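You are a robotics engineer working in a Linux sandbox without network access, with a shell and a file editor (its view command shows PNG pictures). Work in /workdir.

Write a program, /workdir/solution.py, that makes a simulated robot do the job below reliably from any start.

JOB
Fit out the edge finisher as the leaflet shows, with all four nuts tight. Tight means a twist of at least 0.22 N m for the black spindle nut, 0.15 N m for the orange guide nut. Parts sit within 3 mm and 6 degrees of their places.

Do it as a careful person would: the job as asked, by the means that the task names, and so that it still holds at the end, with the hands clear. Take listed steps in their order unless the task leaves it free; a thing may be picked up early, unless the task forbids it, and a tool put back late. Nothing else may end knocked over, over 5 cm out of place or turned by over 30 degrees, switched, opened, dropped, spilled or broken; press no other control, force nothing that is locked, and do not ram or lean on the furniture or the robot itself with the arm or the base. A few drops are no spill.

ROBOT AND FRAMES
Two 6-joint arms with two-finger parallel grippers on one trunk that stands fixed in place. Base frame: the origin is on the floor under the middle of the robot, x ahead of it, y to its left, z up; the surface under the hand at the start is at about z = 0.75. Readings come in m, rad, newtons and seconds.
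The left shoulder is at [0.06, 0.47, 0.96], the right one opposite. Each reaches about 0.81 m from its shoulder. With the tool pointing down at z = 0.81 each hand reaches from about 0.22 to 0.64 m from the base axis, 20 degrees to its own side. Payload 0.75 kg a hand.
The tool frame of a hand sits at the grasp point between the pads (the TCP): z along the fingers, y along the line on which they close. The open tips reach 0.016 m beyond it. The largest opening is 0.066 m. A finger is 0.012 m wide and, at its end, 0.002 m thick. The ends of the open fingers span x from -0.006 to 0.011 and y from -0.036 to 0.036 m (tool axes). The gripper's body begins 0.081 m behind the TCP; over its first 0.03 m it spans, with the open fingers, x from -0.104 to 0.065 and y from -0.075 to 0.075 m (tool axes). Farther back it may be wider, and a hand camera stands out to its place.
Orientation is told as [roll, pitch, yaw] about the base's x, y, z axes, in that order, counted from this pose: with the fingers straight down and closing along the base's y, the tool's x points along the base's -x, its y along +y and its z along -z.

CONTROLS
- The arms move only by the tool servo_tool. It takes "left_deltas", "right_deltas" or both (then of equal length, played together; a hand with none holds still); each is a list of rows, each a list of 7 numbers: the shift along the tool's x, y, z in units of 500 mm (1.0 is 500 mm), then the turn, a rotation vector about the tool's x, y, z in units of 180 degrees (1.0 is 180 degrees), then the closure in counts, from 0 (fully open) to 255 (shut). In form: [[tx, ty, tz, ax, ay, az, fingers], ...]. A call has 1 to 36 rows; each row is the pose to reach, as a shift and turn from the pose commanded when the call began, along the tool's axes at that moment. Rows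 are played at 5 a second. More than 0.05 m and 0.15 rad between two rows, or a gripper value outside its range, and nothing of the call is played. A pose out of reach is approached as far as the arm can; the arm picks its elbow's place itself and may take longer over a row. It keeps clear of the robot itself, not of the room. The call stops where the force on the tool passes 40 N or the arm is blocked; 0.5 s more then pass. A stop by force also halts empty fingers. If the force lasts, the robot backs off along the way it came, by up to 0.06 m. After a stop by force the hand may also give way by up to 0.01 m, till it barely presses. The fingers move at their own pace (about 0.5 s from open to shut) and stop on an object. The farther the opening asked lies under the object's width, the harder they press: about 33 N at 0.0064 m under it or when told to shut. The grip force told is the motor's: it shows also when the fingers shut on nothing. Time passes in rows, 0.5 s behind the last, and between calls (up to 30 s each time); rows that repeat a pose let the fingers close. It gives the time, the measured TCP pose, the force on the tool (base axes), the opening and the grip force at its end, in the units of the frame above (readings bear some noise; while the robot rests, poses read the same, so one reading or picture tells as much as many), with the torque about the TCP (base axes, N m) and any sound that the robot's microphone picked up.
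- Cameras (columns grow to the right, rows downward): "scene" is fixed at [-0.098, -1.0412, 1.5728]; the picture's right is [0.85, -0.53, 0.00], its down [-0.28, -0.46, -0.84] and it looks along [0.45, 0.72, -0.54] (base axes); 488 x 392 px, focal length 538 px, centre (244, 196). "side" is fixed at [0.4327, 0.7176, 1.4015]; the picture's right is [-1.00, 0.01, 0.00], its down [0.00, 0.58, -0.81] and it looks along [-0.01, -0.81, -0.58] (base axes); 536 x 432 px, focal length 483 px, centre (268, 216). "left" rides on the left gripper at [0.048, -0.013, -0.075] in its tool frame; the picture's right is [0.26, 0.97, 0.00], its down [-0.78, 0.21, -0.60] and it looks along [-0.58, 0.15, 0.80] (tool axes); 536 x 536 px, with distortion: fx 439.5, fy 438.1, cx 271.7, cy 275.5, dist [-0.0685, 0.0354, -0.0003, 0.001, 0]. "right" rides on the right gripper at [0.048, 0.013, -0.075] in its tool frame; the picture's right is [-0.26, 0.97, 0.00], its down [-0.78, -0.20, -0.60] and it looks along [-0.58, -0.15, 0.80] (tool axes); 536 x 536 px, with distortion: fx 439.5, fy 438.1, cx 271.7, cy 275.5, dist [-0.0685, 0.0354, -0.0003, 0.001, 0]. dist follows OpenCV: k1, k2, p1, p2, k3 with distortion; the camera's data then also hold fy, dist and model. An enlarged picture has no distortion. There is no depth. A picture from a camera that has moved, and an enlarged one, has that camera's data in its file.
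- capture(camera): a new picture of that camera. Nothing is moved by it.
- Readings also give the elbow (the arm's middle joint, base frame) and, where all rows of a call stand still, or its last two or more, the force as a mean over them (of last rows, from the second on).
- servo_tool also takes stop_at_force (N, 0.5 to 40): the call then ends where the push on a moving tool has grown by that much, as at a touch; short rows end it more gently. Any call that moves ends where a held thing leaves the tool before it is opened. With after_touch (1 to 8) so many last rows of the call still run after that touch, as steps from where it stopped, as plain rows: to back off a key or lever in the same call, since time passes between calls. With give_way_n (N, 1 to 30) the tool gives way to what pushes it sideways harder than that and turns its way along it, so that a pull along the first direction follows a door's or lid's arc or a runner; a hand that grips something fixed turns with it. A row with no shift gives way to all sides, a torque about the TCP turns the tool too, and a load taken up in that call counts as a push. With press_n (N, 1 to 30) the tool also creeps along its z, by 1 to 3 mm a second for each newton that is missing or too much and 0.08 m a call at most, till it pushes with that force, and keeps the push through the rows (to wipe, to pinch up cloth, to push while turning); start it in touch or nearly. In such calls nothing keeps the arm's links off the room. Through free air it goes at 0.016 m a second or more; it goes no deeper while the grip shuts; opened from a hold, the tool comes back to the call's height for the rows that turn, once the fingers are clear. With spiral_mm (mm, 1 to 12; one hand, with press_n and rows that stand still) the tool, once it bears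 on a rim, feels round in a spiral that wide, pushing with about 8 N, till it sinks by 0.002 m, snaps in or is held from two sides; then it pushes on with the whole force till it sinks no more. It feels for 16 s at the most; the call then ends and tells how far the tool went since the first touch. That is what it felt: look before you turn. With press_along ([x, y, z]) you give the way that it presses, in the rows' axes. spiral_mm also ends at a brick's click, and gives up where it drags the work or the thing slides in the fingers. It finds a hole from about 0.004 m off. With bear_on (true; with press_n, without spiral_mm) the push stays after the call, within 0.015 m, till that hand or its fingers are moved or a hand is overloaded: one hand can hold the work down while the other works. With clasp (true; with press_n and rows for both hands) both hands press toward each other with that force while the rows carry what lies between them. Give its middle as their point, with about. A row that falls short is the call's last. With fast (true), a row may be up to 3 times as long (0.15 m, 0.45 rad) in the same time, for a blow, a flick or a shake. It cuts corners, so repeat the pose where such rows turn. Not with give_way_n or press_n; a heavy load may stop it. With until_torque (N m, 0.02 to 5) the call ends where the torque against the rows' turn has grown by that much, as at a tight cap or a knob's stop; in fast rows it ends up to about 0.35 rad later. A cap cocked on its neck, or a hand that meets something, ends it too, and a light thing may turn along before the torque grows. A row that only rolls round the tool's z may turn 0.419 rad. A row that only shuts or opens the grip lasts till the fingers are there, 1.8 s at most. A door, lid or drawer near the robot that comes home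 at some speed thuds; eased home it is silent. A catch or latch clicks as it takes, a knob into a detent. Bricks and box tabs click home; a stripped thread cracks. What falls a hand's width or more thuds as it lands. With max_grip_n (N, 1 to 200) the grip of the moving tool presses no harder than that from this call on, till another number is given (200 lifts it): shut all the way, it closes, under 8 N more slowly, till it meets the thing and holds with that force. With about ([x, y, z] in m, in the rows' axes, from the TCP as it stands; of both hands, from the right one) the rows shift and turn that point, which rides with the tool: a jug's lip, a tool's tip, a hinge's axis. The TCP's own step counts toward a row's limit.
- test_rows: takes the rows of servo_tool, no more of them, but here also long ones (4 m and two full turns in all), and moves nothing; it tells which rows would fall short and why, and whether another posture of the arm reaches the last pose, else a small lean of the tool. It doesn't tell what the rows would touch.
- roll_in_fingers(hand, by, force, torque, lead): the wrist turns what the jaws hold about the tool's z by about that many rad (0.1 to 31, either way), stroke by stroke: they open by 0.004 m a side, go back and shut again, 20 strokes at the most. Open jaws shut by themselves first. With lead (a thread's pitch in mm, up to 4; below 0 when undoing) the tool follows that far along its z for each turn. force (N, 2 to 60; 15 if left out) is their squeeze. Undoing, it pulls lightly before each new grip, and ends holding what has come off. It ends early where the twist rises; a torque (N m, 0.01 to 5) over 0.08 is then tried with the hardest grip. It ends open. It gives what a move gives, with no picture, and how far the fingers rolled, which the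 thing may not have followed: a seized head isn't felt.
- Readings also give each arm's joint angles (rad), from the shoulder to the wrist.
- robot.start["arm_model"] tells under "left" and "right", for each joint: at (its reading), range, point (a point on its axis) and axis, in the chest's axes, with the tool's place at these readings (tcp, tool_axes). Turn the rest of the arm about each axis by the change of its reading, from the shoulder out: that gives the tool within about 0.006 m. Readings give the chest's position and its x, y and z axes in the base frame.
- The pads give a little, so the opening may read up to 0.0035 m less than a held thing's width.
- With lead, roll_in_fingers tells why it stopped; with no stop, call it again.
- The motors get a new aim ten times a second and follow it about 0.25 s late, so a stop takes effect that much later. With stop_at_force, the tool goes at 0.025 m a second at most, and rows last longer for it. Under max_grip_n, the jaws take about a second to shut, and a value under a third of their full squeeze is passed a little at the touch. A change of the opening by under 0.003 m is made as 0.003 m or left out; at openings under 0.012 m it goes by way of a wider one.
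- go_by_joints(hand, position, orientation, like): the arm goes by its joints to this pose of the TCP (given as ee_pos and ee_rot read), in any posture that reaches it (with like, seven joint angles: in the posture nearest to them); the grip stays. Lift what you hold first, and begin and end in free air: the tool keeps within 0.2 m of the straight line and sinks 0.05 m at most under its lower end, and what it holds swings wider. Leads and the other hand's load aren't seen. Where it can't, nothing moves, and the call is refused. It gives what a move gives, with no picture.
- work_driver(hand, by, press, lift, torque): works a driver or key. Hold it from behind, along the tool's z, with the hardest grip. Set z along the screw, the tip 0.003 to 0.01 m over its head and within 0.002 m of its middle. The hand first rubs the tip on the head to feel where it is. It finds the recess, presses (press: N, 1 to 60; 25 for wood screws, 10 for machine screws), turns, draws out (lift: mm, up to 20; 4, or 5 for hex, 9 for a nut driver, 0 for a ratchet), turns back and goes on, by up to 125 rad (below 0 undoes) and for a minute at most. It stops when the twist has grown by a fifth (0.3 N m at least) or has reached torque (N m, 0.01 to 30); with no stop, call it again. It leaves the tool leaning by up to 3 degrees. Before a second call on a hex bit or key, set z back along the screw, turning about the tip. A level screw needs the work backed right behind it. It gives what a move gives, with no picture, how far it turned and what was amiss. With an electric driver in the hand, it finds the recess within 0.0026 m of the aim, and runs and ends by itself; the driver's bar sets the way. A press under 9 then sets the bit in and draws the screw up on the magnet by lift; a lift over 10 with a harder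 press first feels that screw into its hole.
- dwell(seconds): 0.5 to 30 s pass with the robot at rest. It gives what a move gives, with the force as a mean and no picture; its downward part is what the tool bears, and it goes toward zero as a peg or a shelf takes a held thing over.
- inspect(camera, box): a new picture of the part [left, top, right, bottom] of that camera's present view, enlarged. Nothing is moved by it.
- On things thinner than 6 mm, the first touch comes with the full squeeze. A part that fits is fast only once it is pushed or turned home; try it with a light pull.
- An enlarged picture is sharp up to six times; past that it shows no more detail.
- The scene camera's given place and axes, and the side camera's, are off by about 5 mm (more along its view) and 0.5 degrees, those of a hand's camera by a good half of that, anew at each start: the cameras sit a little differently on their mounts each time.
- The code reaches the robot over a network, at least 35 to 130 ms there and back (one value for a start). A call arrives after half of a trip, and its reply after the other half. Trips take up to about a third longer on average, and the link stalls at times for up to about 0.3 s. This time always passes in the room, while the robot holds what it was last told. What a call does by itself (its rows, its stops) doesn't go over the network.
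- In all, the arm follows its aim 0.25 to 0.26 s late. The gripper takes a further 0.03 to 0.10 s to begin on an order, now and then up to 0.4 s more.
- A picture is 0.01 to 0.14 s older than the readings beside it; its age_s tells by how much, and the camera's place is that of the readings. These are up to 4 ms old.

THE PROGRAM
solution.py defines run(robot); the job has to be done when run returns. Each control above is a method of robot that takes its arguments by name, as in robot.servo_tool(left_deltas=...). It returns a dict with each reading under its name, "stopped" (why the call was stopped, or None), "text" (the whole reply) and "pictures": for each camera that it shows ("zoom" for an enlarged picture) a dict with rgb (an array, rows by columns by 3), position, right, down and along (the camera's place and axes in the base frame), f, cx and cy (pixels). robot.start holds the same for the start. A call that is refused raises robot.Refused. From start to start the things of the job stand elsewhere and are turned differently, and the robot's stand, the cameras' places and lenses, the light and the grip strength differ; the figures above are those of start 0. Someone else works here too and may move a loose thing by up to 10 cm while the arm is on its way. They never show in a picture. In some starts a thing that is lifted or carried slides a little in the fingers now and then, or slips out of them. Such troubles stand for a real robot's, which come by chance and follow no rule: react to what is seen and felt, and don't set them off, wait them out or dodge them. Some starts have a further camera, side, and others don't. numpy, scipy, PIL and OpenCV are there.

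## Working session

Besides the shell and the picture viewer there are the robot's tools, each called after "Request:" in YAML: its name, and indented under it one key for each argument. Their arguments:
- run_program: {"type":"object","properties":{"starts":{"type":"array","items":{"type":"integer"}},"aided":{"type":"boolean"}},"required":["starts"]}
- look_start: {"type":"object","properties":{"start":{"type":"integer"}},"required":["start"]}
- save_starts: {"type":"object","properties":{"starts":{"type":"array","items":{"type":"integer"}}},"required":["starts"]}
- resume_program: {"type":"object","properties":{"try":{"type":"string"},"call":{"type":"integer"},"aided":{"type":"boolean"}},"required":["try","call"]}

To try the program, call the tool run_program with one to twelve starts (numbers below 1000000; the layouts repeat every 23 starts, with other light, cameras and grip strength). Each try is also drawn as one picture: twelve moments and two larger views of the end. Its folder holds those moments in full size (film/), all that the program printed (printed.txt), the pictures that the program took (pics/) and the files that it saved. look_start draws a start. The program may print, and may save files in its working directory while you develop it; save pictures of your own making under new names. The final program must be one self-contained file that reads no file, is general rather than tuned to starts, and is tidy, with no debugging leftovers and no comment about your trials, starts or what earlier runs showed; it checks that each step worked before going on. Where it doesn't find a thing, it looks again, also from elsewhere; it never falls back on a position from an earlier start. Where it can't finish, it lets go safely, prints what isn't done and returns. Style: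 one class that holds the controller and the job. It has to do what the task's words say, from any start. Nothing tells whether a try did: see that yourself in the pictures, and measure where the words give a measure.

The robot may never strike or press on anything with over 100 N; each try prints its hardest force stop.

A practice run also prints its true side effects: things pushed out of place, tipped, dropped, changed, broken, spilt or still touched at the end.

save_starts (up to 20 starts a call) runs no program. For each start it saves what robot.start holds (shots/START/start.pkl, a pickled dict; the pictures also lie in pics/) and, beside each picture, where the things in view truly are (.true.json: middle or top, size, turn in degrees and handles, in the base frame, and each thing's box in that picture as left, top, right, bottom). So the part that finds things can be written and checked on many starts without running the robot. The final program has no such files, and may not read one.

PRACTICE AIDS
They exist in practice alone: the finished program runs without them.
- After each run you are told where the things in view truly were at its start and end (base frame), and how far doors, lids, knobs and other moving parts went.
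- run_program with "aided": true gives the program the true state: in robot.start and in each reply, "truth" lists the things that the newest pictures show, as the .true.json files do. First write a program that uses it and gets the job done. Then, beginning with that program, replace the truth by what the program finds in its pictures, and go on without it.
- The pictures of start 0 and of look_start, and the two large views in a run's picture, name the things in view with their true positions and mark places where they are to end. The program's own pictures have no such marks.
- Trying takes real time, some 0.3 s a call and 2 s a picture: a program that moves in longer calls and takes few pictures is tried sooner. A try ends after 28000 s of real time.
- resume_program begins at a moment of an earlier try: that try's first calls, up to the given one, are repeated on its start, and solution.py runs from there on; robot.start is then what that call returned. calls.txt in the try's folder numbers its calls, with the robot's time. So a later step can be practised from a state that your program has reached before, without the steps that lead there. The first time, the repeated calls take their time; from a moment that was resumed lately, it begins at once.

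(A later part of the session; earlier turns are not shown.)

```bash
cd /workdir; cat src/40_room.py src/45_plan.py
```

```text
    # ---------------------------------------------------------------------------- room for the hands

    def footprint(self, place, size):
        """The map's cells under a round thing of this radius, or under a box of these half sizes."""
        cells = lattice([np.linalg.norm(size) + 1] * 2, 1.0) + np.rint(place[:2, 3])
        offsets = (cells - place[:2, 3]) @ place[:2, :2]
        inside = (np.abs(offsets) <= size).all(1) if np.ndim(size) else np.linalg.norm(offsets, axis=1) <= size
        return self.cells(cells[inside])

    @staticmethod
    def cells(points):
        index = np.clip(np.rint(points[..., :2]) + MAP, 0, np.multiply(MAP, 2)).astype(int)
        return index[..., 0], index[..., 1]

    def relief(self, without=None, parts=None):
        """A map, with cells of 1 mm, of how high things stand in the machine's frame."""
        things = [(pose(), BODY, 0)] + [(pose(None, (x, y, 0)), size, top) for x, y, *size, top in FITTINGS.values()]
        things += [(pose(None, (x, y, 0)), (size, size) if site == "square socket" else size, top)
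                   for site, (x, y, size, top) in SITES.items() if site != "studs"]
        for part in self.fitted + self.loose if parts is None else parts:
            if part is not without:
                radius, height = PARTS[part.kind][:2]
                place, size = part.place, {"wax": (radius, radius), "guide": (GUIDE_HALF_LENGTH, radius)}.get(part.kind, radius)
                top = summit(part.kind, place)
                if toppled(place):
                    place, size = pose(turn(UP * heading(place[:, 2])), top), (height / 2, radius)
                things.append((place, size, top[2]))
        heights = self.clutter.copy()
        for place, size, top in things:
            cells = self.footprint(place, size)
            heights[cells] = np.maximum(heights[cells], top)
        return heights

    def hand_points(self, hand, width):
        """Points on the fingers, the rail, the camera, the housing across from it and the wrist, in the tip frame."""
        points = []
        for side in (1, -1):
            for rise in (0, 3, 7, 12, 17, 22, 27, 32, 37, 42, 47, 52, 58, 64, 72, 80):
                corners = self.finger_corners(width, side, min(rise, 66)) - UP * max(rise - 66, 0)
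                points += [corners, (corners + np.roll(corners, 1, 0)) / 2]
        points += [lattice((26, 78, 0), 13) + (-2, 0, -89), lattice((39, 78, 0), 13) + (-6, 0, -125),
                   lattice((10, 10, 10), 10) + (46, -13 * self.arm[hand].side, -96),
                   lattice((26, 26, 0), 13) + (-88, 0, -110), lattice((0, 26, 13), 13) + (-120, 0, -140),
                   lattice((45, 45, 0), 15) + (-4, 0, -165), lattice((45, 45, 0), 15) + (-4, 0, -215)]
        return np.vstack(points)

    def clearance(self, relief, tips, points):
        """For each pose of the fingers, how far to the side these points stay from all that is as high as they."""
        relative = (inverse(self.machine) @ tips).astype("f4")
        spots = points.astype("f4") @ relative[:, :3, :3].transpose(0, 2, 1) + relative[:, None, :3, 3]
        caution = np.maximum(-0.04 * points[:, 2], 0)
        rows, columns = self.cells(spots)
        top, left = max(rows.min() - 25, 0), max(columns.min() - 25, 0)
        patch = relief[top:rows.max() + 25, left:columns.max() + 25]
        levels = np.unique(patch)
        room = [cv2.distanceTransform((patch < level).astype("u1"), cv2.DIST_L2, 5) for level in [*levels, np.inf]]
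        above = np.searchsorted(levels, spots[..., 2] - caution)
        return np.minimum(np.array(room)[above, rows - top, columns - left] - caution, 20).min(1)

    def posture(self, hand, tips):
        """For poses of the fingers: the arm's stretch, the upper arm's slope and the wrist's swivel, bend and roll."""
        wrist = self.stretch(self.arm[hand], tips)
        level, distance = np.linalg.norm(wrist[..., :2], axis=-1), np.linalg.norm(wrist, axis=-1)
        slope, elbow = np.arctan2(wrist[..., 2], level), np.arccos(np.minimum(distance / ARM_LENGTH, 1))
        forearm = wrist * (1, 1, 0) * (np.cos(slope - elbow) / level)[..., None] + np.sin(slope - elbow)[..., None] * UP
        x, y, z = (tips[..., :3, axis] for axis in range(3))
        side, hinge = np.cross(UP, forearm), np.cross(forearm, z)
        return (distance, slope + elbow, np.arctan2(dot(z, side), dot(hinge, side)),
                np.arccos(np.clip(dot(z, forearm), -1, 1)), np.arctan2(-dot(hinge, x), dot(hinge, y)))

    def strain(self, hand, tips):
        """How awkward poses of the fingers are, also for being near one that brought trouble: infinite if out of reach."""
        distance, slope, swivel, bend, roll = self.posture(hand, tips)
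        cost = (roll / 1.7) ** 2 + (swivel / 1.1) ** 4
        possible = (distance > 180) & (np.abs(roll) < 2.5) & (np.abs(swivel) < 1.5)
        for room, ample, worst in ((REACH - 2 - distance, 28, 3), (self.room_to_trunk(tips) - 1, 30, 6),
                                   (slope - UPPER_ARM_SLOPE, 0.06, 4), (bend - WRIST_BEND, 0.27, 3.2)):
            cost, possible = cost + worst * np.maximum(1 - room / ample, 0) ** 2, possible & (room > 0)
        for trouble in self.arm[hand].troubles:
            cost = cost + 3 * np.exp(-(((tips - trouble) / (0.6, 0.6, 0.6, 60)) ** 2).sum((-2, -1)))
        return np.where(possible, cost, np.inf)

    def bearing(self, hand, tip):
        """The way the hand faces, counted on past a half turn as the arm's joints do."""
        *_, swivel, bend, roll = self.posture(hand, tip)
        return heading(self.stretch(self.arm[hand], tip)) + roll - swivel * np.cos(bend)

    def travel(self, hand, goal, exactly=True):
        """Go up, across and down to a pose, as high as the things on the way ask for; unless exactly, stay that high."""
        arm = self.arm[hand]
        for other in HANDS:
            if other != hand and not self.arm[other].parked:
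                self.park(other)
        start = self.tip_pose(hand)
        if np.linalg.norm((goal - start)[:2, 3]) < 10 and np.linalg.norm(difference(start, goal)[3:]) < 0.08:
            return self.move(hand, [goal], 15)
        swing = self.bearing(hand, goal) - self.bearing(hand, start)
        unswung = pose(turn(-UP * swing) @ goal[:3, :3], goal[:3, 3])
        step = difference(start, unswung)
        count = int(max(np.linalg.norm((goal - start)[:2, 3]) / 30, (abs(swing) + np.linalg.norm(step[3:])) / 0.11)) + 2
        path = [between(start, unswung, share) for share in np.linspace(0, 1, count)]
        path = [pose(turn(UP * swing * k / (count - 1)) @ tip[:3, :3], tip[:3, 3]) for k, tip in enumerate(path)]

        points = self.hand_points(hand, OPEN)
        if arm.held:
            rims = [arc(centre, radius, z, 0, 2 * np.pi, 8)[0] for centre, radius, *ends in self.cylinders(arm.held.kind, pose()) for z in ends]
            points = np.vstack([points, apply(arm.held.pose, np.vstack(rims))])
        floor = np.maximum(cv2.dilate(self.relief(), np.ones((37, 37), "u1")), 0) + 14
        heights = []
        for tip in path:
            for _ in range(3):
                spots = apply(inverse(self.machine) @ self.within_reach(arm, tip), points)
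                tip = shifted(tip, UP * max((floor[self.cells(spots)] - spots[:, 2]).max(), 0))
            heights.append(tip[2, 3])
        apart = np.abs(np.subtract.outer(*[np.arange(count)] * 2))
        heights = (np.array(heights) - 20 * np.maximum(apart - 1, 0)).max(1)
        path = [shifted(tip, UP * (height - tip[2, 3])) for tip, height in zip(path, heights)]

        legs = [(path[:1], 20)] if heights[0] > start[2, 3] + 5 else []
        legs += [(path[1:], 40)] + ([([goal], 15)] if exactly and heights[-1] > goal[2, 3] + 1 else [])
        for tips, pace in legs:
            self.move(hand, tips, pace)

    def move(self, hand, tips, pace):
        """A move through free air."""
        stopped = self.follow(hand, tips, pace)
        if stopped or np.linalg.norm((self.tip_pose(hand) - self.within_reach(self.arm[hand], tips[-1]))[:3, 3]) > 35:
            raise Setback(f"the {hand} arm did not get where it was sent ({stopped or 'blocked'})")

    def park(self, hand):
        arm = self.arm[hand]
        home = pose(attitude(0, 0), arm.shoulder + (220, 0, 60))
        if self.tip_pose(hand)[2, 3] > LOOKOUT_HEIGHT - 60 or self.machine is None:
            self.follow(hand, [home])
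        else:
            arm.parked = True
            self.travel(hand, home)
        arm.parked = True

    # -------------------------------------------------------------------------------------- planning

    @staticmethod
    def grasp(kind, lean, height, ahead=0.0, cant=0.0):
        """The fingers' pose on a part, in its frame. With cant, one finger ends higher than the other."""
        height += 3.4 * abs(np.sin(lean)) - PARTS[kind].radius * abs(cant)
        ahead += min(PARTS[kind].height - height, 12) / 2 * np.tan(lean)
        return pose(turn((cant, 0, 0)) @ attitude(0, lean), (ahead, 0, height))

    def rate(self, hand, width, tips, relief, lift=0.0, load=np.empty((0, 3))):
        """The costs of these poses of the fingers, at this opening and with these points held, and the room that they have."""
        cost = (self.strain(hand, tips) + self.strain(hand, pose(None, UP * lift) @ tips)) / 2
        room, possible = np.zeros(cost.shape), np.isfinite(cost)
        if possible.any():
            room[possible] = self.clearance(relief, tips[possible], np.vstack([self.hand_points(hand, width), load]))
        return np.where(room > 1.5, cost + (np.maximum(10 - room, 0) / 3) ** 2, np.inf), room

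    def berths(self, kind, place, relief, lift=50.0, gaps=(0,), grasps=None):
        """For each hand and grasp, the best way for it to face a part at this place or a small gap above."""
        count, radius = 2 if toppled(place) else {"wax": 4, "guide": 2}.get(kind, 36), PARTS[kind].radius
        places = np.array([place @ pose(turn(UP * 2 * np.pi * k / count), UP * gap) for gap in gaps for k in range(count)])
        grasps = grasps or [(self.grasp(kind, lean, height, ahead), (lean / 0.2) ** 2 / 2 + rank + abs(ahead) / 15)
                            for lean in LEANS for rank, height in enumerate(GRIPS[kind]) for ahead in OFF_MIDDLE.get(kind, [0])]
        tips = self.machine @ places @ np.array([grasp for grasp, _ in grasps])[:, None]
        result = []
        for hand in HANDS:
            costs, rooms = self.rate(hand, 2 * (radius + SLACK), tips, relief, lift)
            for (grasp, effort), cost, room in zip(grasps, costs + np.repeat(gaps, count) / 3, rooms):
                k = cost.argmin()
                result.append(SimpleNamespace(hand=hand, grasp=grasp, place=places[k], cost=cost[k] + effort,
                                              width=2 * (radius + np.clip(SLACK + 0.6 * (room[k] - 4), SLACK, 9))))
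        return result

    def site_berths(self, step):
        x, y, _, top = SITES[step.site]
        low = top - 4 if step.kind in PITCH else step.seat
        gaps = (0,) if step.kind == "guide" else (0, 5, 10)
        return self.berths(step.kind, pose(turn(UP * np.pi / 2), (x, y, low)), self.relief(), top + 12 - low, gaps)

    def free_spots(self, kind, relief):
        """Some places on the bare table, near the robot, where a part can stand."""
        taken = (relief > -PLATE_HEIGHT).astype("u1")
        if kind == "guide":
            taken = cv2.dilate(taken, np.ones((1, 2 * int(GUIDE_HALF_LENGTH) - 50), "u1"))
        spots = lattice((80, 400, 0), 10) + (340, 0, TABLE)
        places = apply(inverse(self.machine), spots)
        room = cv2.distanceTransform(1 - taken, cv2.DIST_L2, 5)[self.cells(places)] - PARTS[kind].radius
        score = np.where(room > 16, np.minimum(room, 35) - np.abs(spots[:, 1]) / 10 - np.abs(spots[:, 0] - 300) / 10, -np.inf)
        for _ in range(6):
            best = score.argmax()
            if np.isfinite(score[best]):
                yield pose(turn(UP * np.pi / 2), places[best])
            score[np.linalg.norm(spots - spots[best], axis=1) < 55] = -np.inf

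    def plan(self, kind, goals, grasps=None):
        """The cheapest move of a part toward one of these goals: straight there, or to where another grasp can take it on."""
        def cheapest(part, sources, goals, further=0.0):
            source, goal = min(zip(sources, goals), key=lambda pair: pair[0].cost + pair[1].cost)
            return SimpleNamespace(part=part, source=source, goal=goal, final=not further, cost=source.cost + goal.cost + further)

        relief, parts = self.relief(), [part for part in self.loose if part.kind == kind]
        if not parts:
            raise Setback(f"no {kind} is to be seen")
        plans = [cheapest(part, self.berths(kind, part.place, self.relief(part), grasps=grasps), goals) for part in parts]
        if min(plan.cost for plan in plans) > EASY:
            sources = [(part, self.berths(kind, part.place, self.relief(part))) for part in parts]
            for spot in self.free_spots(kind, relief):
                stops = self.berths(kind, spot, relief)
                onward = cheapest(None, self.berths(kind, spot, relief, grasps=grasps) if grasps else stops, goals)
                plans += [cheapest(*source, stops, onward.cost + EASY) for source in sources]
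        best = min(plans, key=lambda plan: plan.cost)
        if np.isinf(best.cost):
            raise Setback(f"there is no room to take the {kind} to where it is needed")
        return best

    def hardship(self, part, place):
        """What it will cost to take a part from this place when the last turn of its kind has come."""
        last = max(index for index, step in enumerate(STEPS) if step.kind == part.kind)
        parts = [SimpleNamespace(kind=kind, place=pose(turn(UP * np.pi / 2), (*SITES[site][:2], seat))) for kind, site, seat in STEPS[:last]]
        parts += [other for other in self.loose if other.kind in [step.kind for step in STEPS[last + 1:]]]
        return min(way.cost for way in self.berths(part.kind, place, self.relief(part, parts)))

    def pinches(self, part, relief):
        """Ways to take a part that is hard to get at: also by its very top, off its middle and askew."""
        kind = part.kind
        grasps = [(self.grasp(kind, lean, height, ahead, cant), (lean / 0.25) ** 2 / 2 + rank + ahead / 4 + 10 * abs(cant))
                  for lean in np.arange(0, 1.2, 0.03) for rank, height in enumerate(GRIPS[kind])
                  for ahead in ((0, 5, 9) if height > 30 else (0,)) for cant in lattice([0.3 * (height > 30)], 0.1)[:, 0]]
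        return self.berths(kind, part.place, relief, grasps=grasps)

    def rightings(self, part, relief):
        """Ways to take a toppled part in a grasp in which it can also be stood on the table. Only the jar has a right way up."""
        kind = part.kind
        grasps = [(pose(attitude(0, side * lean), (3 * side, 0, height + 3.4 * np.sin(lean))), rank + lean)
                  for side in (1, -1) for lean in np.arange(0.4, 1.25, 0.1) for rank, height in enumerate(GRIPS[kind])]
        stops = [[way.cost for way in self.berths(kind, spot, relief, grasps=grasps)] for spot in self.free_spots(kind, relief)]
        for place in (part.place, part.place @ pose(turn((np.pi, 0, 0)), UP * PARTS[kind].height))[:1 + (kind != "jar")]:
            for way, *costs in zip(self.berths(kind, place, relief, grasps=grasps), *stops):
                way.cost += min(costs, default=np.inf)
                yield way

    @staticmethod
    def lowest_corner(tip):
        return -np.sign(tip[2, :3].round(6)) * FINGER_END

    def slides(self, part, place, relief, hand, tips, efforts, angle, width=0, load=np.empty((0, 3))):
        """Ways to slide a part in one direction, with the fingers at one of these poses, to where it is easy to take."""
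        def gap(place):
            return min(free[self.cells(centre)] - radius for centre, radius, *_ in self.cylinders(part.kind, place))

        free, costs = cv2.distanceTransform((relief == -PLATE_HEIGHT).astype("u1"), cv2.DIST_L2, 5), efforts
        front, back = (apply(place, (end * GUIDE_HOLE * (part.kind == "guide"), 0, 0)) for end in (1, -1))
        for length in range(0, 201, 20):
            shift = length * along(angle)
            trailing = pose(turn(UP * heading(front + shift - back)), front + shift) @ pose(None, -apply(inverse(place), front))
            if gap(trailing) < min(gap(place), 7) - 1.5:
                return
            costs = np.maximum(costs, efforts + self.rate(hand, width, self.machine @ pose(None, shift) @ tips, relief, 40, load)[0])
            tips, efforts, costs = (values[costs < np.inf] for values in (tips, efforts, costs))
            if not len(tips):
                return
            if length >= 40:
                yield SimpleNamespace(hand=hand, place=place, tip=tips[costs.argmin()], shift=shift,
                                      cost=costs.min() + length / 80 + self.hardship(part, trailing))

    def drags(self, part, relief):
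        """Ways to pull a part with a corner of the shut fingers in its hole. A tall part would tip."""
        shape = PARTS[part.kind]
        if not shape.mouth or shape.height > 1.5 * shape.radius:
            return
        hole = np.array([GUIDE_HOLE * (part.kind == "guide"), 0, shape.height - 3])
        angles = np.array([(yaw, lean, roll) for yaw in np.arange(0, 6.25, 0.1)
                           for lean in np.arange(0.35, 1.06, 0.05) for roll in (-1, -0.5, 0, 0.5, 1)])
        grasps = [pose(attitude(yaw, lean) @ turn(UP * roll), hole) for yaw, lean, roll in angles]
        grasps = np.array([grasp @ pose(None, -self.lowest_corner(grasp)) for grasp in grasps])
        efforts = (np.maximum(angles[:, 1] - 0.6, 0) / 0.15) ** 2 + np.abs(angles[:, 2])
        for place in (part.place, part.place @ pose(turn(UP * np.pi)))[:1 + (part.kind == "guide")]:
            for hand in HANDS:
                best = (self.rate(hand, 0, self.machine @ place @ grasps, relief, 40)[0] + efforts).argsort()[:30]
                for angle in DIRECTIONS:
                    yield from self.slides(part, place, relief, hand, place @ grasps[best], efforts[best], angle)

    def rake_grasps(self):
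        return [(self.grasp("guide", lean, GRIPS["guide"][0], 22 - GUIDE_HALF_LENGTH), 0) for lean in RAKE_LEANS]

    @staticmethod
    def rods(kind):
        """Poses of the guide in which its end, or for a low part a side near that, is about to push along x; their costs."""
        radius, height = PARTS[kind][:2]
        end = lattice((12, 12, 6), 1.0) + (GUIDE_HALF_LENGTH - 12, 0, 6)
        rods, efforts = [], []
        for face in [np.eye(3)] + [turn((0, np.pi / 2, 0)) @ turn((k * np.pi / 2, 0, 0)) for k in range(4) if height < 20]:
            for slope, spin in lattice((0.2, 1.2), (0.1, 0.15)) + (0.5, 0):
                rotation = turn((0, slope, 0)) @ turn((spin, 0, 0)) @ face
                points = end @ rotation.T
                lift = np.clip(height - 12, 1.5, 3.5) - points[:, 2].min()
                points = points[points[:, 2] + lift < height]
                touch = points[points[:, 0] > points[:, 0].max() - 0.7].mean(0)
                for aside in (-3.5, 0, 3.5):
                    rods.append(pose(rotation, (-radius - STAND_OFF - touch[0], aside - touch[1], lift)))
                    efforts.append(abs(aside) / 3 + 2 * (face[0, 0] < 0.5) + spin ** 2)
        return np.array(rods), np.array(efforts)

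    def rakes(self, part, relief):
        """For each hand and grasp of the guide, the best way to push a part with it."""
        rods, efforts = self.rods(part.kind)
        outline = lattice((GUIDE_HALF_LENGTH, 12, 6), (10, 6, 6)) + 6 * UP
        for hand in HANDS:
            for grasp, _ in self.rake_grasps():
                ways = [SimpleNamespace(cost=np.inf)]
                for angle in DIRECTIONS:
                    tips = pose(turn(UP * angle), part.place[:3, 3]) @ rods @ grasp
                    ways += self.slides(part, part.place, relief, hand, tips, efforts, angle, 24, apply(inverse(grasp), outline))
                yield min(ways, key=lambda way: way.cost)

    def way_out(self, part, relief):
        """The cost of the best way to move a part that is hard to get at, and the action for it."""
        upright = not toppled(part.place)
        options = [(way.cost, partial(self.pinch, part, way)) for way in (self.pinches if upright else self.rightings)(part, relief)]
        options += [(way.cost, partial(self.drag, part, way)) for way in self.drags(part, relief)] if upright else []
        if min(cost for cost, _ in options) > 2 * EASY and upright and part.kind != "guide":
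            ways = list(self.rakes(part, relief))
            options.append((min(way.cost for way in ways) + EASY, partial(self.rake, part, ways)))
        return min(options, key=lambda option: option[0])

    def plan_rescue(self, part):
        """What to do now if a part would be hard to take later on: move it, or first a neighbour that is in the way."""
        hardship = self.hardship(part, part.place)
        if hardship < EASY + 2:
            return None
        cost, rescue = self.way_out(part, self.relief(part))
        nearest = sorted(self.loose, key=lambda other: np.linalg.norm((other.place - part.place)[:2, 3]))
        for count in range(1, min(len(nearest), 4)) if min(cost, hardship) > 3 * EASY else ():
            if self.way_out(part, self.relief(parts=self.fitted + nearest[count + 1:]))[0] < min(cost, hardship) - EASY:
                way = min(self.pinches(nearest[count], self.relief(nearest[count])), key=lambda way: way.cost)
                if way.cost < np.inf:
                    return partial(self.pinch, nearest[count], way)
        return rescue if cost < hardship - 1 else None

    def plan_strokes(self, nut, seat):
        """The hand, its grasp and the falling run of yaws that turn a nut farthest in one stroke."""
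        relief, options = self.relief(nut), []
        seated = pose(None, (*nut.place[:2, 3], seat))
        for hand, arm in self.arm.items():
            yaws = heading(apply(inverse(self.machine), arm.shoulder) * -1 + seated[:3, 3]) + np.arange(2.4, -2.45, -0.1)
            for lean in (0.0, 0.1, 0.2, 0.3, 0.4, 0.5):
                grasp = self.grasp(nut.kind, lean, GRIPS[nut.kind][0])
                tips = np.array([self.machine @ seated @ pose(turn(UP * yaw)) @ grasp for yaw in yaws])
                cost, room = self.rate(hand, 2 * (PARTS[nut.kind].radius + SLACK), tips, relief, nut.place[2, 3] - seat)
                good = np.r_[False, (cost < 7) & (room > 4), False]
                for first, last in np.flatnonzero(np.diff(good)).reshape(-1, 2):
                    options.append(SimpleNamespace(hand=hand, grasp=grasp, yaws=yaws[first:last],
                                                   worth=(last - first - 1) * (1 - 1.2 * lean) / (1 + cost[first:last].mean() / 8)))
        if not options:
            raise Setback(f"there is no room to turn the {nut.kind}")
        return max(options, key=lambda option: option.worth)
```

```bash
cd /workdir; cat src/50_hands.py
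```

```text
    # -------------------------------------------------------------------------------------- handling

    def measure(self, hand, kind, guess, *searches):
        """Fit a part, at about this pose in the world, in a close picture. Tells its pose and how well it fits.

        A search is a spread, a reach and a depth; the wider ones are made only where the first do not fit well.
        """
        shape = PARTS[kind]
        view = self.look(hand, None if kind == "guide" else apply(guess, UP * 0.7 * shape.height),
                         1.2 * shape.radius + 0.3 * shape.height + 6)
        held = self.arm[hand].held
        squashed = (self.opening(hand) + 0.7) / (2 * shape.radius) if held and held.kind == kind and kind in SQUEEZE else 1.0
        best = None
        for search in searches:
            fit = self.fit_part(view, kind, inverse(view.camera) @ guess, *search, squashed=squashed)
            if best is None or fit.share > best.share + 0.08:
                best = fit
            if best.share > (0.78 if kind == "guide" else 0.62):
                break
        return view.camera @ best.pose, best.share

    def lookout(self, hand, part, grasp):
        """Go to where the hand's camera has a part's top in view, if possible straight above this grasp."""
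        arm, picture = self.arm[hand], self.robot.start["pictures"][hand]
        width = OPEN * (1 - arm.closure / 255)
        view = SimpleNamespace(picture=picture, rgb=picture["rgb"], hand=hand)
        view.blocked = self.finger_mask(view, width)
        near = self.machine @ part.place @ grasp
        top = summit(part.kind, self.machine @ part.place)
        ahead = heading(top - arm.shoulder)
        above = [shifted(near, UP * (top[2] + rise - near[2, 3])) for rise in (15, 30, 50, 80)]
        aside = [self.viewpoint(hand, top, ahead + swing, lean, top[2] + rise)
                 for rise in (50, 100, 160) for lean in (0, 0.25, 0.5) for swing in np.arange(-2.1, 2.2, 0.35)]
        best, relief = (-np.inf, None), self.relief()
        for tips, detour in ((above, 0), (aside, 0.15)):
            tips = np.array([self.within_reach(arm, tip, 3) for tip in tips])
            cost, room = self.rate(hand, width, tips, relief)
            for tip in tips[np.isfinite(cost) & (room > 4)]:
                camera = tip @ inverse(arm.tip)
                shows = self.showing(view, part, camera) * (2.5 if part.kind == "guide" else 1)
                score = min(shows, 0.7) - np.linalg.norm(camera[:3, 3] - top) / 1500 - detour
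                best = max(best, (score, tip), key=lambda pair: pair[0])
            if best[0] > 0.45:
                break
        if best[1] is None:
            raise Setback(f"the {part.kind} cannot be looked at")
        self.travel(hand, best[1])

    def locate(self, hand, part, grasp, width):
        """Look closely at a loose part, which may lie on something low, and correct its place. Tells by how much."""
        self.ask_opening(hand, width)
        self.lookout(hand, part, grasp)
        found, share = self.measure(hand, part.kind, self.machine @ part.place,
                                    (self.doubt(part.kind, 4), 7), (self.doubt(part.kind, 4, 2, 0.06), 7, 2))
        if share < 0.42:
            raise Setback(f"the {part.kind} is no longer where it was")
        before, found = part.place, inverse(self.machine) @ found
        part.place = levelled(found, max(found[2, 3], before[2, 3]) if found[2, 2] < 0.9995 else before[2, 3])
        return np.linalg.norm(difference(before, part.place) * (1, 1, 1, 15, 15, 15))

    def lower_round(self, hand, part, grasp):
        """Bring the open fingers down round a part."""
        tip = self.machine @ part.place @ grasp
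        above = shifted(tip, UP * max(summit(part.kind, self.machine @ part.place)[2] - tip[2, 3] + 8, 13))
        self.travel(hand, above)
        self.settle(hand, above, level=1.2, height=3, angle=0.015)
        self.move(hand, [shifted(tip, UP * 2)], 5)
        error = self.settle(hand, tip, level=0.8, height=1.2, angle=0.05)
        if np.abs(error).max() > 3.5:
            raise Setback(f"the fingers do not get down round the {part.kind}")

    def rise(self, hand, by):
        self.move(hand, [shifted(self.tip_pose(hand), UP * by)], 8)

    def grips(self, hand, kind):
        return (-9 if kind in SQUEEZE else -5) < self.opening(hand) - 2 * PARTS[kind].radius < 2.5

    def grip(self, hand, part, grasp):
        self.lower_round(hand, part, grasp)
        self.set_opening(hand, 0, max_grip_n=SQUEEZE.get(part.kind, FULL_GRIP))
        if not self.grips(hand, part.kind):
            self.set_opening(hand, 2 * (PARTS[part.kind].radius + SLACK))
            raise Setback(f"the fingers missed the {part.kind}")
        self.arm[hand].held = SimpleNamespace(kind=part.kind, pose=inverse(self.tip_pose(hand)) @ self.machine @ part.place)

    def pick_up(self, hand, part, grasp):
        self.grip(hand, part, grasp)
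        self.loose = [other for other in self.loose if other is not part]
        self.rise(hand, 25)
        self.see_hold(hand)

    def see_hold(self, hand):
        """Make sure that the hand still has its part, and see how that sits in the fingers. Tells whether it shows."""
        held = self.arm[hand].held
        if not self.grips(hand, held.kind):
            raise Setback(f"the {held.kind} slipped out of the fingers")
        spin, flat_sided = self.doubt(held.kind, 1)[5], held.kind == "guide"
        searches = [([reach] * 3 + [0.002 if flat_sided else tilt, tilt, spin], reach, reach - 1)
                    for reach, tilt in ((3, 0.02), (8, 0.03), (5, 0.1))]
        found, share = self.measure(hand, held.kind, self.tip_pose(hand) @ held.pose, *searches)
        if share > 0.45:
            held.pose = inverse(self.tip_pose(hand)) @ found
        return share > 0.45

    def check_hold(self, hand, grasp):
        held = self.arm[hand].held
        if not self.see_hold(hand) or (grasp @ held.pose)[2, 2] < np.cos(0.25):
            raise Setback(f"the {held.kind} does not sit well in the fingers")

    def held_place(self, hand):
        return inverse(self.machine) @ self.tip_pose(hand) @ self.arm[hand].held.pose

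    def let_go(self, hand, width):
        """Ease off any push and open the fingers. Tells the part as it stands then."""
        arm, push = self.arm[hand], -self.overtravel(hand)[2]
        if push > 2:
            self.play(hand, [shifted(arm.aim, UP * push)] * 2)
        part = SimpleNamespace(kind=arm.held.kind, place=self.held_place(hand))
        self.set_opening(hand, width)
        arm.held = None
        return part

    def set_down(self, way):
        """Put the held part on the table."""
        hand, held = way.hand, self.arm[way.hand].held
        goal = self.machine @ way.place
        self.travel(hand, shifted(goal, UP * 20) @ inverse(held.pose))
        self.see_hold(hand)
        foot = inverse(held.pose)[:3, 3] * (1, 1, 0)
        self.settle(hand, shifted(goal, UP * 8) @ inverse(held.pose), apply(held.pose, foot), level=2, height=2)
        self.sink(hand, apply(goal, foot) - UP, apply(held.pose, foot))
        part = self.let_go(hand, way.width)
        part.place = levelled(part.place, PARTS[part.kind].radius * toppled(part.place) - PLATE_HEIGHT)
        self.loose.append(part)
        self.rise(hand, summit(part.kind, self.machine @ part.place)[2] - self.tip_pose(hand)[2, 3] + 15)

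    def put_aside(self, hand):
        """Set the held part down on a free spot of the table."""
        held, relief = self.arm[hand].held, self.relief()
        ways = [way for spot in self.free_spots(held.kind, relief)
                for way in self.berths(held.kind, spot, relief, gaps=(0, 5, 12), grasps=[(inverse(held.pose), 0)])
                if way.hand == hand]
        if not any(np.isfinite(way.cost) for way in ways):
            raise Setback(f"there is no room to set the {held.kind} down")
        self.set_down(min(ways, key=lambda way: way.cost))

    def fetch(self, kind, goals, grasps=None):
        """Take a part in a grasp that suits one of these goals, by way of the table if need be. Tells the plan for it."""
        for _ in range(6):
            plan = self.plan(kind, goals, grasps)
            plan.part.place = plan.source.place
            if self.locate(plan.source.hand, plan.part, plan.source.grasp, plan.source.width) > 3:
                continue
            self.pick_up(plan.source.hand, plan.part, plan.source.grasp)
            if plan.final:
                return plan
            self.set_down(plan.goal)
        raise Setback(f"the {kind} cannot be taken in the right grasp")

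    def pinch(self, part, way):
        """Lift a part from where it is hard to get at."""
        part.place = way.place
        if self.locate(way.hand, part, way.grasp, way.width) < 3:
            self.pick_up(way.hand, part, way.grasp)
            self.put_aside(way.hand)

    def drag(self, part, way):
        """Put a corner of the shut fingers in a part's hole and pull the part along the table."""
        hand, grasp, part.place = way.hand, inverse(way.place) @ way.tip, way.place
        if self.locate(hand, part, grasp, 0) > 3:
            return
        tip = self.machine @ part.place @ grasp
        corner = self.lowest_corner(tip)
        self.travel(hand, shifted(tip, UP * 20))
        self.settle(hand, shifted(tip, UP * 7), corner, level=0.7)
        tip = shifted(tip, UP * (self.sink(hand, apply(tip, corner) - 3 * UP, corner, 6, 6.3) - 8))
        self.follow(hand, [tip, shifted(tip, self.machine[:3, :3] @ way.shift)], pace=5, free=False)
        self.rise(hand, 25)
        self.survey()

    def rake(self, part, ways):
        """Take the guide by one end and push a part along the table with the other, a short way at a time."""
        plan = self.fetch("guide", ways, self.rake_grasps())
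        way, hand, held = plan.goal, plan.goal.hand, self.arm[plan.goal.hand].held
        rod, length = way.tip @ inverse(plan.source.grasp), np.linalg.norm(way.shift)
        ahead, aside = way.shift / length, np.cross(UP, way.shift / length)

        def behind_part(shift):
            moved = (part.place - way.place)[:3, 3]
            return self.machine @ shifted(rod, moved - aside * np.clip(moved @ aside, -2, 2) + shift) @ inverse(held.pose)

        self.travel(hand, behind_part(UP * 45))
        for stroke in range(int(length / 30) + 4):
            self.see_hold(hand)
            found, share = self.measure(hand, part.kind, self.machine @ part.place, (self.doubt(part.kind, 4), 7), (self.doubt(part.kind, 8), 16))
            if share > 0.42:
                part.place = levelled(inverse(self.machine) @ found, part.place[2, 3])
            left = length - (part.place - way.place)[:3, 3] @ ahead
            if left < 6:
                break
            end = apply(held.pose, (GUIDE_HALF_LENGTH, 0, 6))
            if not stroke:
                self.settle(hand, behind_part(UP * 45), end, level=1.2, height=3)
            self.settle(hand, behind_part(0), end, level=1, height=1)
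            self.move(hand, [behind_part(ahead * (STAND_OFF + min(left, 30)))], 4)
            part.place = shifted(part.place, ahead * min(left, 30))
            self.move(hand, [behind_part(0)], 8)
        self.rise(hand, 60)
        self.set_down(plan.source)
        self.survey()

    def sight_machine(self, hand):
        """The machine's pose as it shows from where the hand is now."""
        view = self.look(hand)
        fit = self.fit_edges(view, self.machine_edges, inverse(view.camera) @ self.machine, [0.5] * 3 + [0.001] * 3, 9)
        return view.camera @ fit.pose if fit.share > 0.5 and fit.support > 30 else self.machine

    def enter(self, way, step):
        """Lower the held part a little way onto its post or into its socket. Tells a point on the axis of that."""
        hand, held = way.hand, self.arm[way.hand].held
        top = SITES[step.site][3]
        self.travel(hand, self.machine @ levelled(way.place, top + 13) @ inverse(held.pose))
        for miss in ((0, 0), (0, 0), (1.5, 0), (-1.5, 0), (0, 1.5), (0, -1.5)):
            self.settle(hand, self.machine @ levelled(way.place, top + 8) @ inverse(held.pose), held.pose[:3, 3], level=1, height=2)
            self.check_hold(hand, way.grasp)
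            mouth = self.sight_machine(hand) @ levelled(way.place, top) @ pose(None, (*miss, 0))
            self.settle(hand, shifted(mouth, UP * 3) @ inverse(held.pose), held.pose[:3, 3], level=0.45, height=1.2)
            depth, enough = (4.5, 1.8) if step.kind in PITCH else (7, 4)
            self.sink(hand, mouth[:3, 3] - UP * depth, held.pose[:3, 3], 10, depth + 0.3)
            if self.see_hold(hand):
                offset = difference(mouth, self.tip_pose(hand) @ held.pose)
                if offset[2] < -enough and np.linalg.norm(offset[:2]) < 2.4 and np.linalg.norm(offset[3:5]) < 0.12:
                    return mouth[:3, 3]
            self.rise(hand, 8)
        raise Setback(f"the {step.kind} does not go on the {step.site}")

    def bring_home(self, way, step, axis):
        """Take the held part, which has entered its site, the rest of the way, and let it go there."""
        hand = way.hand
        if step.kind in PITCH:
            self.start_thread(hand)
        else:
            self.slide_down(hand, np.r_[axis[:2], apply(self.machine, way.place[:3, 3])[2] + 1])
        height = self.let_go(hand, way.width).place[2, 3]
        place = levelled(way.place, height if step.kind in PITCH else step.seat)
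        self.fitted.append(SimpleNamespace(kind=step.kind, way=way, place=place))
        self.rise(hand, PARTS[step.kind].height - way.grasp[2, 3] + 12)

    def slide_down(self, hand, goal):
        """Lower the held part along what guides it. Where it catches, ease off and sway it; a round part slides the last bit alone."""
        held = self.arm[hand].held
        point, near = held.pose[:3, 3], 2.5 if held.kind == "guide" else 12
        way = goal - apply(self.tip_pose(hand), point)
        tip = shifted(self.tip_pose(hand), way)
        if way[2] < -12:
            self.follow(hand, [shifted(tip, 9 * UP)], pace=6, free=False)
        for sway in (2.5, 3.5, 4.5, 0):
            left = self.sink(hand, goal, point, 5)
            if left < near or not sway:
                break
            self.follow(hand, [shifted(tip, sway * np.sin(0.8 * k) * along(0.2 * k) + UP * max(left + 4 - 0.3 * k, 0))
                               for k in range(33)], free=False)

    def gauge(self, hand, part, travel=0.0, least=0.42):
        """How far above its place, by about this much at most, a part on the machine stands; None if it does not show."""
        for lift in np.arange(0, travel + 1, 15):
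            found, share = self.measure(hand, part.kind, self.machine @ shifted(part.place, UP * lift),
                                        (self.doubt(part.kind, 1, 3, 0.005), 3, 4), (self.doubt(part.kind, 2, 8, 0.01), 8, 10))
            offset = (inverse(self.machine) @ found - part.place)[:3, 3]
            if share > least and np.linalg.norm(offset[:2]) < 3.5:
                return offset[2]
        return None

    # ------------------------------------------------------------------------------------------ nuts

    def round_nut(self, place, grasp, yaws, lead=0.0):
        """The poses of the fingers as they go round a nut's axis, sinking by lead for each turn."""
        return np.array([self.machine @ pose(turn(UP * yaw), place[:3, 3] + UP * lead * (yaw - yaws[0]) / (2 * np.pi)) @ grasp
                         for yaw in yaws])

    def start_thread(self, hand):
        """Give the held nut its first turn, with a light push."""
        held, place = self.arm[hand].held, self.held_place(hand)
        tips = self.round_nut(shifted(place, -2 * UP), inverse(held.pose), heading(place[:, 0]) - np.arange(0.1, 2.4, 0.1))
        count = np.r_[np.isfinite(self.rate(hand, 2 * (PARTS[held.kind].radius + SLACK), tips, self.relief())[0]), False].argmin()
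        if count:
            self.follow(hand, tips[:count], free=False, until_torque=0.2)

    def nut_yaw(self, way):
        """How far the fingers have gone round the nut."""
        middle = way.yaws.mean()
        return middle + wrap(heading((inverse(self.machine) @ self.tip_pose(way.hand) @ inverse(way.grasp))[:, 0]) - middle)

    def regrip(self, way, nut, seat):
        """Open the fingers and take them back round the nut. Tells how far above its seat that still is."""
        hand = way.hand
        self.set_opening(hand, 2 * PARTS[nut.kind].radius + 12)
        back = self.round_nut(nut.place, way.grasp, np.r_[way.yaws[way.yaws > self.nut_yaw(way)][::-1], way.yaws[0]])
        self.move(hand, back, 40)
        self.settle(hand, back[-1], level=0.8, height=1.6, angle=0.03)
        above = self.gauge(hand, nut)
        if above is None:
            raise Setback(f"the {nut.kind} does not show on its thread")
        height = nut.place[2, 3] + above
        nut.place[2, 3] = max(nut.place[2, 3] + 0.7 * above, seat)
        return height - seat

    def grip_nut(self, hand, nut, force):
        self.set_opening(hand, 0, max_grip_n=force)
        if not self.grips(hand, nut.kind):
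            raise Setback(f"the fingers missed the {nut.kind}")

    def stroke(self, way, nut, yaws):
        """Turn the gripped nut through these yaws. Tells how far the fingers have crept off it sideways."""
        tips = self.round_nut(nut.place, way.grasp, yaws, PITCH[nut.kind])
        self.follow(way.hand, tips[1:], free=False)
        nut.place[2, 3] -= PITCH[nut.kind] * (yaws[0] - yaws[-1]) / (2 * np.pi)
        return abs(difference(tips[-1], self.tip_pose(way.hand))[0])

    def pull(self, way, nut, step):
        """Turn the gripped nut by steps until the fingers slip round it. Tells whether the twist has shown it tight."""
        yaw, tight = way.yaws[0], 0
        while yaw - step > way.yaws[-1] and tight < 3:
            crept = self.stroke(way, nut, [yaw, yaw - step])
            twist = -np.dot(self.reading[way.hand + "_torque"], self.read_tool(way.hand)[:3, 2])
            tight += twist > TIGHT[nut.kind] + WRIST_FRICTION
            yaw, step = yaw - step, 0.12 if twist > 2.5 * WRIST_FRICTION else step
            if crept > 4.5:
                break
        return tight > 0

    def tighten(self, step):
        """Run the nut down with a light grip, then pull it with the full one, which slips before a thread can strip."""
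        nut, pitch = self.fitted[-1], PITCH[step.kind]
        way = self.plan_strokes(nut, step.seat)
        first, last = way.yaws[[0, -1]]
        self.ask_opening(way.hand, 2 * PARTS[nut.kind].radius + 12)
        self.lower_round(way.hand, SimpleNamespace(kind=nut.kind, place=pose(turn(UP * first), nut.place[:3, 3])), way.grasp)
        tight = 0
        for _ in range(int(2 * np.pi * (nut.place[2, 3] - step.seat + 3) / pitch / (first - last)) + 12):
            gap = self.regrip(way, nut, step.seat)
            if gap > 1.5:
                self.grip_nut(way.hand, nut, 12)
                self.stroke(way, nut, way.yaws[way.yaws > first - 2 * np.pi * (gap - 1) / pitch])
            else:
                self.grip_nut(way.hand, nut, FULL_GRIP)
                tight += self.pull(way, nut, 0.12 if tight else 0.25)
                nut.place[2, 3] = max(nut.place[2, 3], step.seat)
            if tight == 3:
                self.set_opening(way.hand, 2 * PARTS[nut.kind].radius + 12)
                return self.rise(way.hand, 30)
        raise Setback(f"the {step.kind} on the {step.site} does not get tight")
```

```bash
cd /workdir; cat src/60_job.py; cat dev/off.py; for d in runs/056_start*; do tail -2 $d/o.txt | cut -c1-1200; done
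```

```text
    # ------------------------------------------------------------------------------------------- job

    def check_seat(self, step):
        """See that the part fitted last sits where it belongs. If it is stuck higher up, work it down, or else fit it anew."""
        top = SITES[step.site][3]
        for attempt in range(4):
            part, way = self.fitted[-1], self.fitted[-1].way
            self.lookout(way.hand, part, way.grasp)
            above = self.gauge(way.hand, part, top - step.seat + 8)
            if above is None:
                break
            if above < 2.8:
                return
            self.fitted.pop()
            part.place = shifted(part.place, UP * above)
            self.ask_opening(way.hand, way.width)
            self.grip(way.hand, part, way.grasp)
            entered = attempt < 2 and part.place[2, 3] < top - 4
            self.bring_home(way, step, apply(self.machine, way.place[:3, 3]) if entered else self.enter(way, step))
        raise Setback(f"the {step.kind} does not sit at its place on the {step.site}")

    def prepare(self):
        """Move the parts that would be hard to take later on, while the machine still leaves room for that."""
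        while self.rescues < RESCUES and (rescue := next(filter(None, map(self.plan_rescue, self.loose)), None)):
            self.rescues += 1
            try:
                rescue()
            except Setback as setback:
                self.note(setback)
                self.clear_hands()
                self.survey()

    def clear_hands(self):
        """Empty both hands and take them out of the way."""
        for hand, arm in self.arm.items():
            if arm.held and not self.grips(hand, arm.held.kind):
                arm.held = None
            if arm.held:
                self.put_aside(hand)
            elif self.reading[hand + "_grasp_force"] > 3:
                self.set_opening(hand, self.opening(hand) + 2 * SLACK)
        for hand, arm in self.arm.items():
            if not arm.parked:
                self.park(hand)

    def find_on_site(self, step):
        """The step's part, in a list, if it shows on its site."""
        way = min(self.site_berths(step), key=lambda way: way.cost)
        part = SimpleNamespace(kind=step.kind, way=way, place=levelled(way.place, step.seat + 5 * (step.kind in PITCH)))
        self.lookout(way.hand, part, way.grasp)
        above = self.gauge(way.hand, part, SITES[step.site][3] - step.seat + 8, least=0.5)
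        if above is None or part.place[2, 3] + above < step.seat - 3:
            return []
        if step.kind in PITCH:
            part.place[2, 3] += above
        return [part]

    def recover(self, index):
        """After a setback, look anew where the parts are: first on the step's site, then on the table."""
        self.clear_hands()
        released = self.fitted[index:]
        del self.fitted[index:]
        self.fitted += self.find_on_site(STEPS[index])
        if STEPS[index].kind in self.survey() and len(self.fitted) == index:
            self.fitted += released

    def note(self, setback):
        """Tell of a setback, and keep the next attempts off the pose in which it came."""
        print(f"Setback: {setback}.")
        for hand, arm in self.arm.items():
            if not arm.parked:
                arm.troubles = [*arm.troubles[-2:], self.tip_pose(hand)]

    def do_step(self, index):
        step = STEPS[index]
        for attempt in range(ATTEMPTS):
            try:
                if attempt:
                    self.recover(index)
                if attempt or not index:
                    self.prepare()
                if len(self.fitted) == index:
                    way = self.fetch(step.kind, self.site_berths(step)).goal
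                    self.bring_home(way, step, self.enter(way, step))
                return self.tighten(step) if step.kind in PITCH else self.check_seat(step)
            except Setback as setback:
                self.note(setback)
        raise Setback(f"the {step.kind} could not be fitted to the {step.site}")

    def get_ready(self):
        for hand in HANDS:
            self.park(hand)
        self.find_machine()
        for hand in HANDS:
            self.learn_arm(hand)
        self.survey()

    def run(self):
        done = 0
        try:
            self.get_ready()
            while done < len(STEPS):
                self.do_step(done)
                done += 1
                for arm in self.arm.values():
                    arm.troubles = []
        except (Setback, self.robot.Refused) as setback:
            print(f"Stopped: {setback}.")
        try:
            self.clear_hands()
        except (Setback, self.robot.Refused) as setback:
            print(f"The hands could not be cleared: {setback}.")
        for step in STEPS[done:]:
            print(f"Not done: the {step.kind} on the {step.site}.")
        if done == len(STEPS):
            print("The edge finisher is fitted out and its four nuts are tight.")
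import sys,pickle,glob,types,numpy as np,cv2,time,json
sys.path.insert(0,'/workdir/dev')
from mont import mont
np.set_printoptions(linewidth=200,suppress=True,precision=2)
_src=''.join(open(f).read() for f in sorted(glob.glob('/workdir/src/[0-8]*.py')))
open('/tmp/built.py','w').write(_src)
exec(compile(_src,'/tmp/built.py','exec'))
def job(start):
    return EdgeFinisherJob(SimpleNamespace(start=start,Refused=Exception))
def shot(s): return pickle.load(open(f'/workdir/shots/{s}/start.pkl','rb'))
def rdir(r): return glob.glob(f'/workdir/runs/{r:03d}_*')[0] if isinstance(r,int) else f'/workdir/runs/{r}'
def runlog(r): return pickle.load(open(rdir(r)+'/log.pkl','rb'))
def runstate(r): return pickle.load(open(rdir(r)+'/state.pkl','rb'))
def overlay(j,view,rel,edges,scale=1):
    pts,tan,pol=edges(inverse(rel)[:3,3]);seen,px,n=j.project_edges(view,rel,pts,tan);ok=j.in_sight(view,seen,px)
    im=cv2.resize(view.rgb.astype('u1'),None,fx=scale,fy=scale,interpolation=cv2.INTER_CUBIC)
    for p in px[ok]: cv2.circle(im,tuple(((p+.5)*scale).astype(int).tolist()),1,(0,255,0),-1)
    return im
def at(j,L,i):
    while 'left_ee_pos' not in L[i][2]: i-=1
    j.reading=L[i][2]
NAMES={'steel collar':'collar','sanding drum':'drum','grooved burnisher':'burnisher','brass spacer':'spacer','felt buff':'felt','strap guide':'guide','beeswax stick':'wax','little gum jar':'jar','black spindle nut':'black nut','orange guide nut':'orange nut'}
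def survey(name):
    d=f'/workdir/runs/{name}/';L=pickle.load(open(d+'log.pkl','rb'));j=job(L[0][2]);st=pickle.load(open(d+'state.pkl','rb'))
    for h,a in st.pop('arm').items(): j.arm[h].__dict__.update(a.__dict__)
    j.__dict__.update(st)
    vs=[]
    for o in pickle.load(open(d+'views.pkl','rb')):
        v=j.make_view(o.hand,o.picture);v.hand,v.tool,v.angles,v.camera,v.blocked,v.tag=o.hand,o.tool,o.angles,o.camera,o.blocked,o.tag;vs.append(v)
    T=[(NAMES[t['name']],np.array(t['centre'])*1000,np.radians(t['yaw'])) for t in L[0][2]['truth'] if t['name'] in NAMES]
    return j,vs,T
follow errors mean [-0.06 -0.1  -0.06] sd [0.92 0.98 1.25] 167
overtravel [[0.8, 1.8, 2.8, 3.0], [0.9, 2.3, 4.7, 5.2]]
follow errors mean [-0.13 -0.1  -0.02] sd [1.17 1.36 2.39] 136
overtravel [[1.3, 2.4, 2.5, 2.5], [1.3, 2.3, 2.3, 2.3]]
follow errors mean [-0.12  0.08 -0.05] sd [1.09 1.06 1.35] 133
overtravel [[0.6, 1.3, 1.7, 1.7], [0.4, 0.9, 1.3, 1.4]]
```

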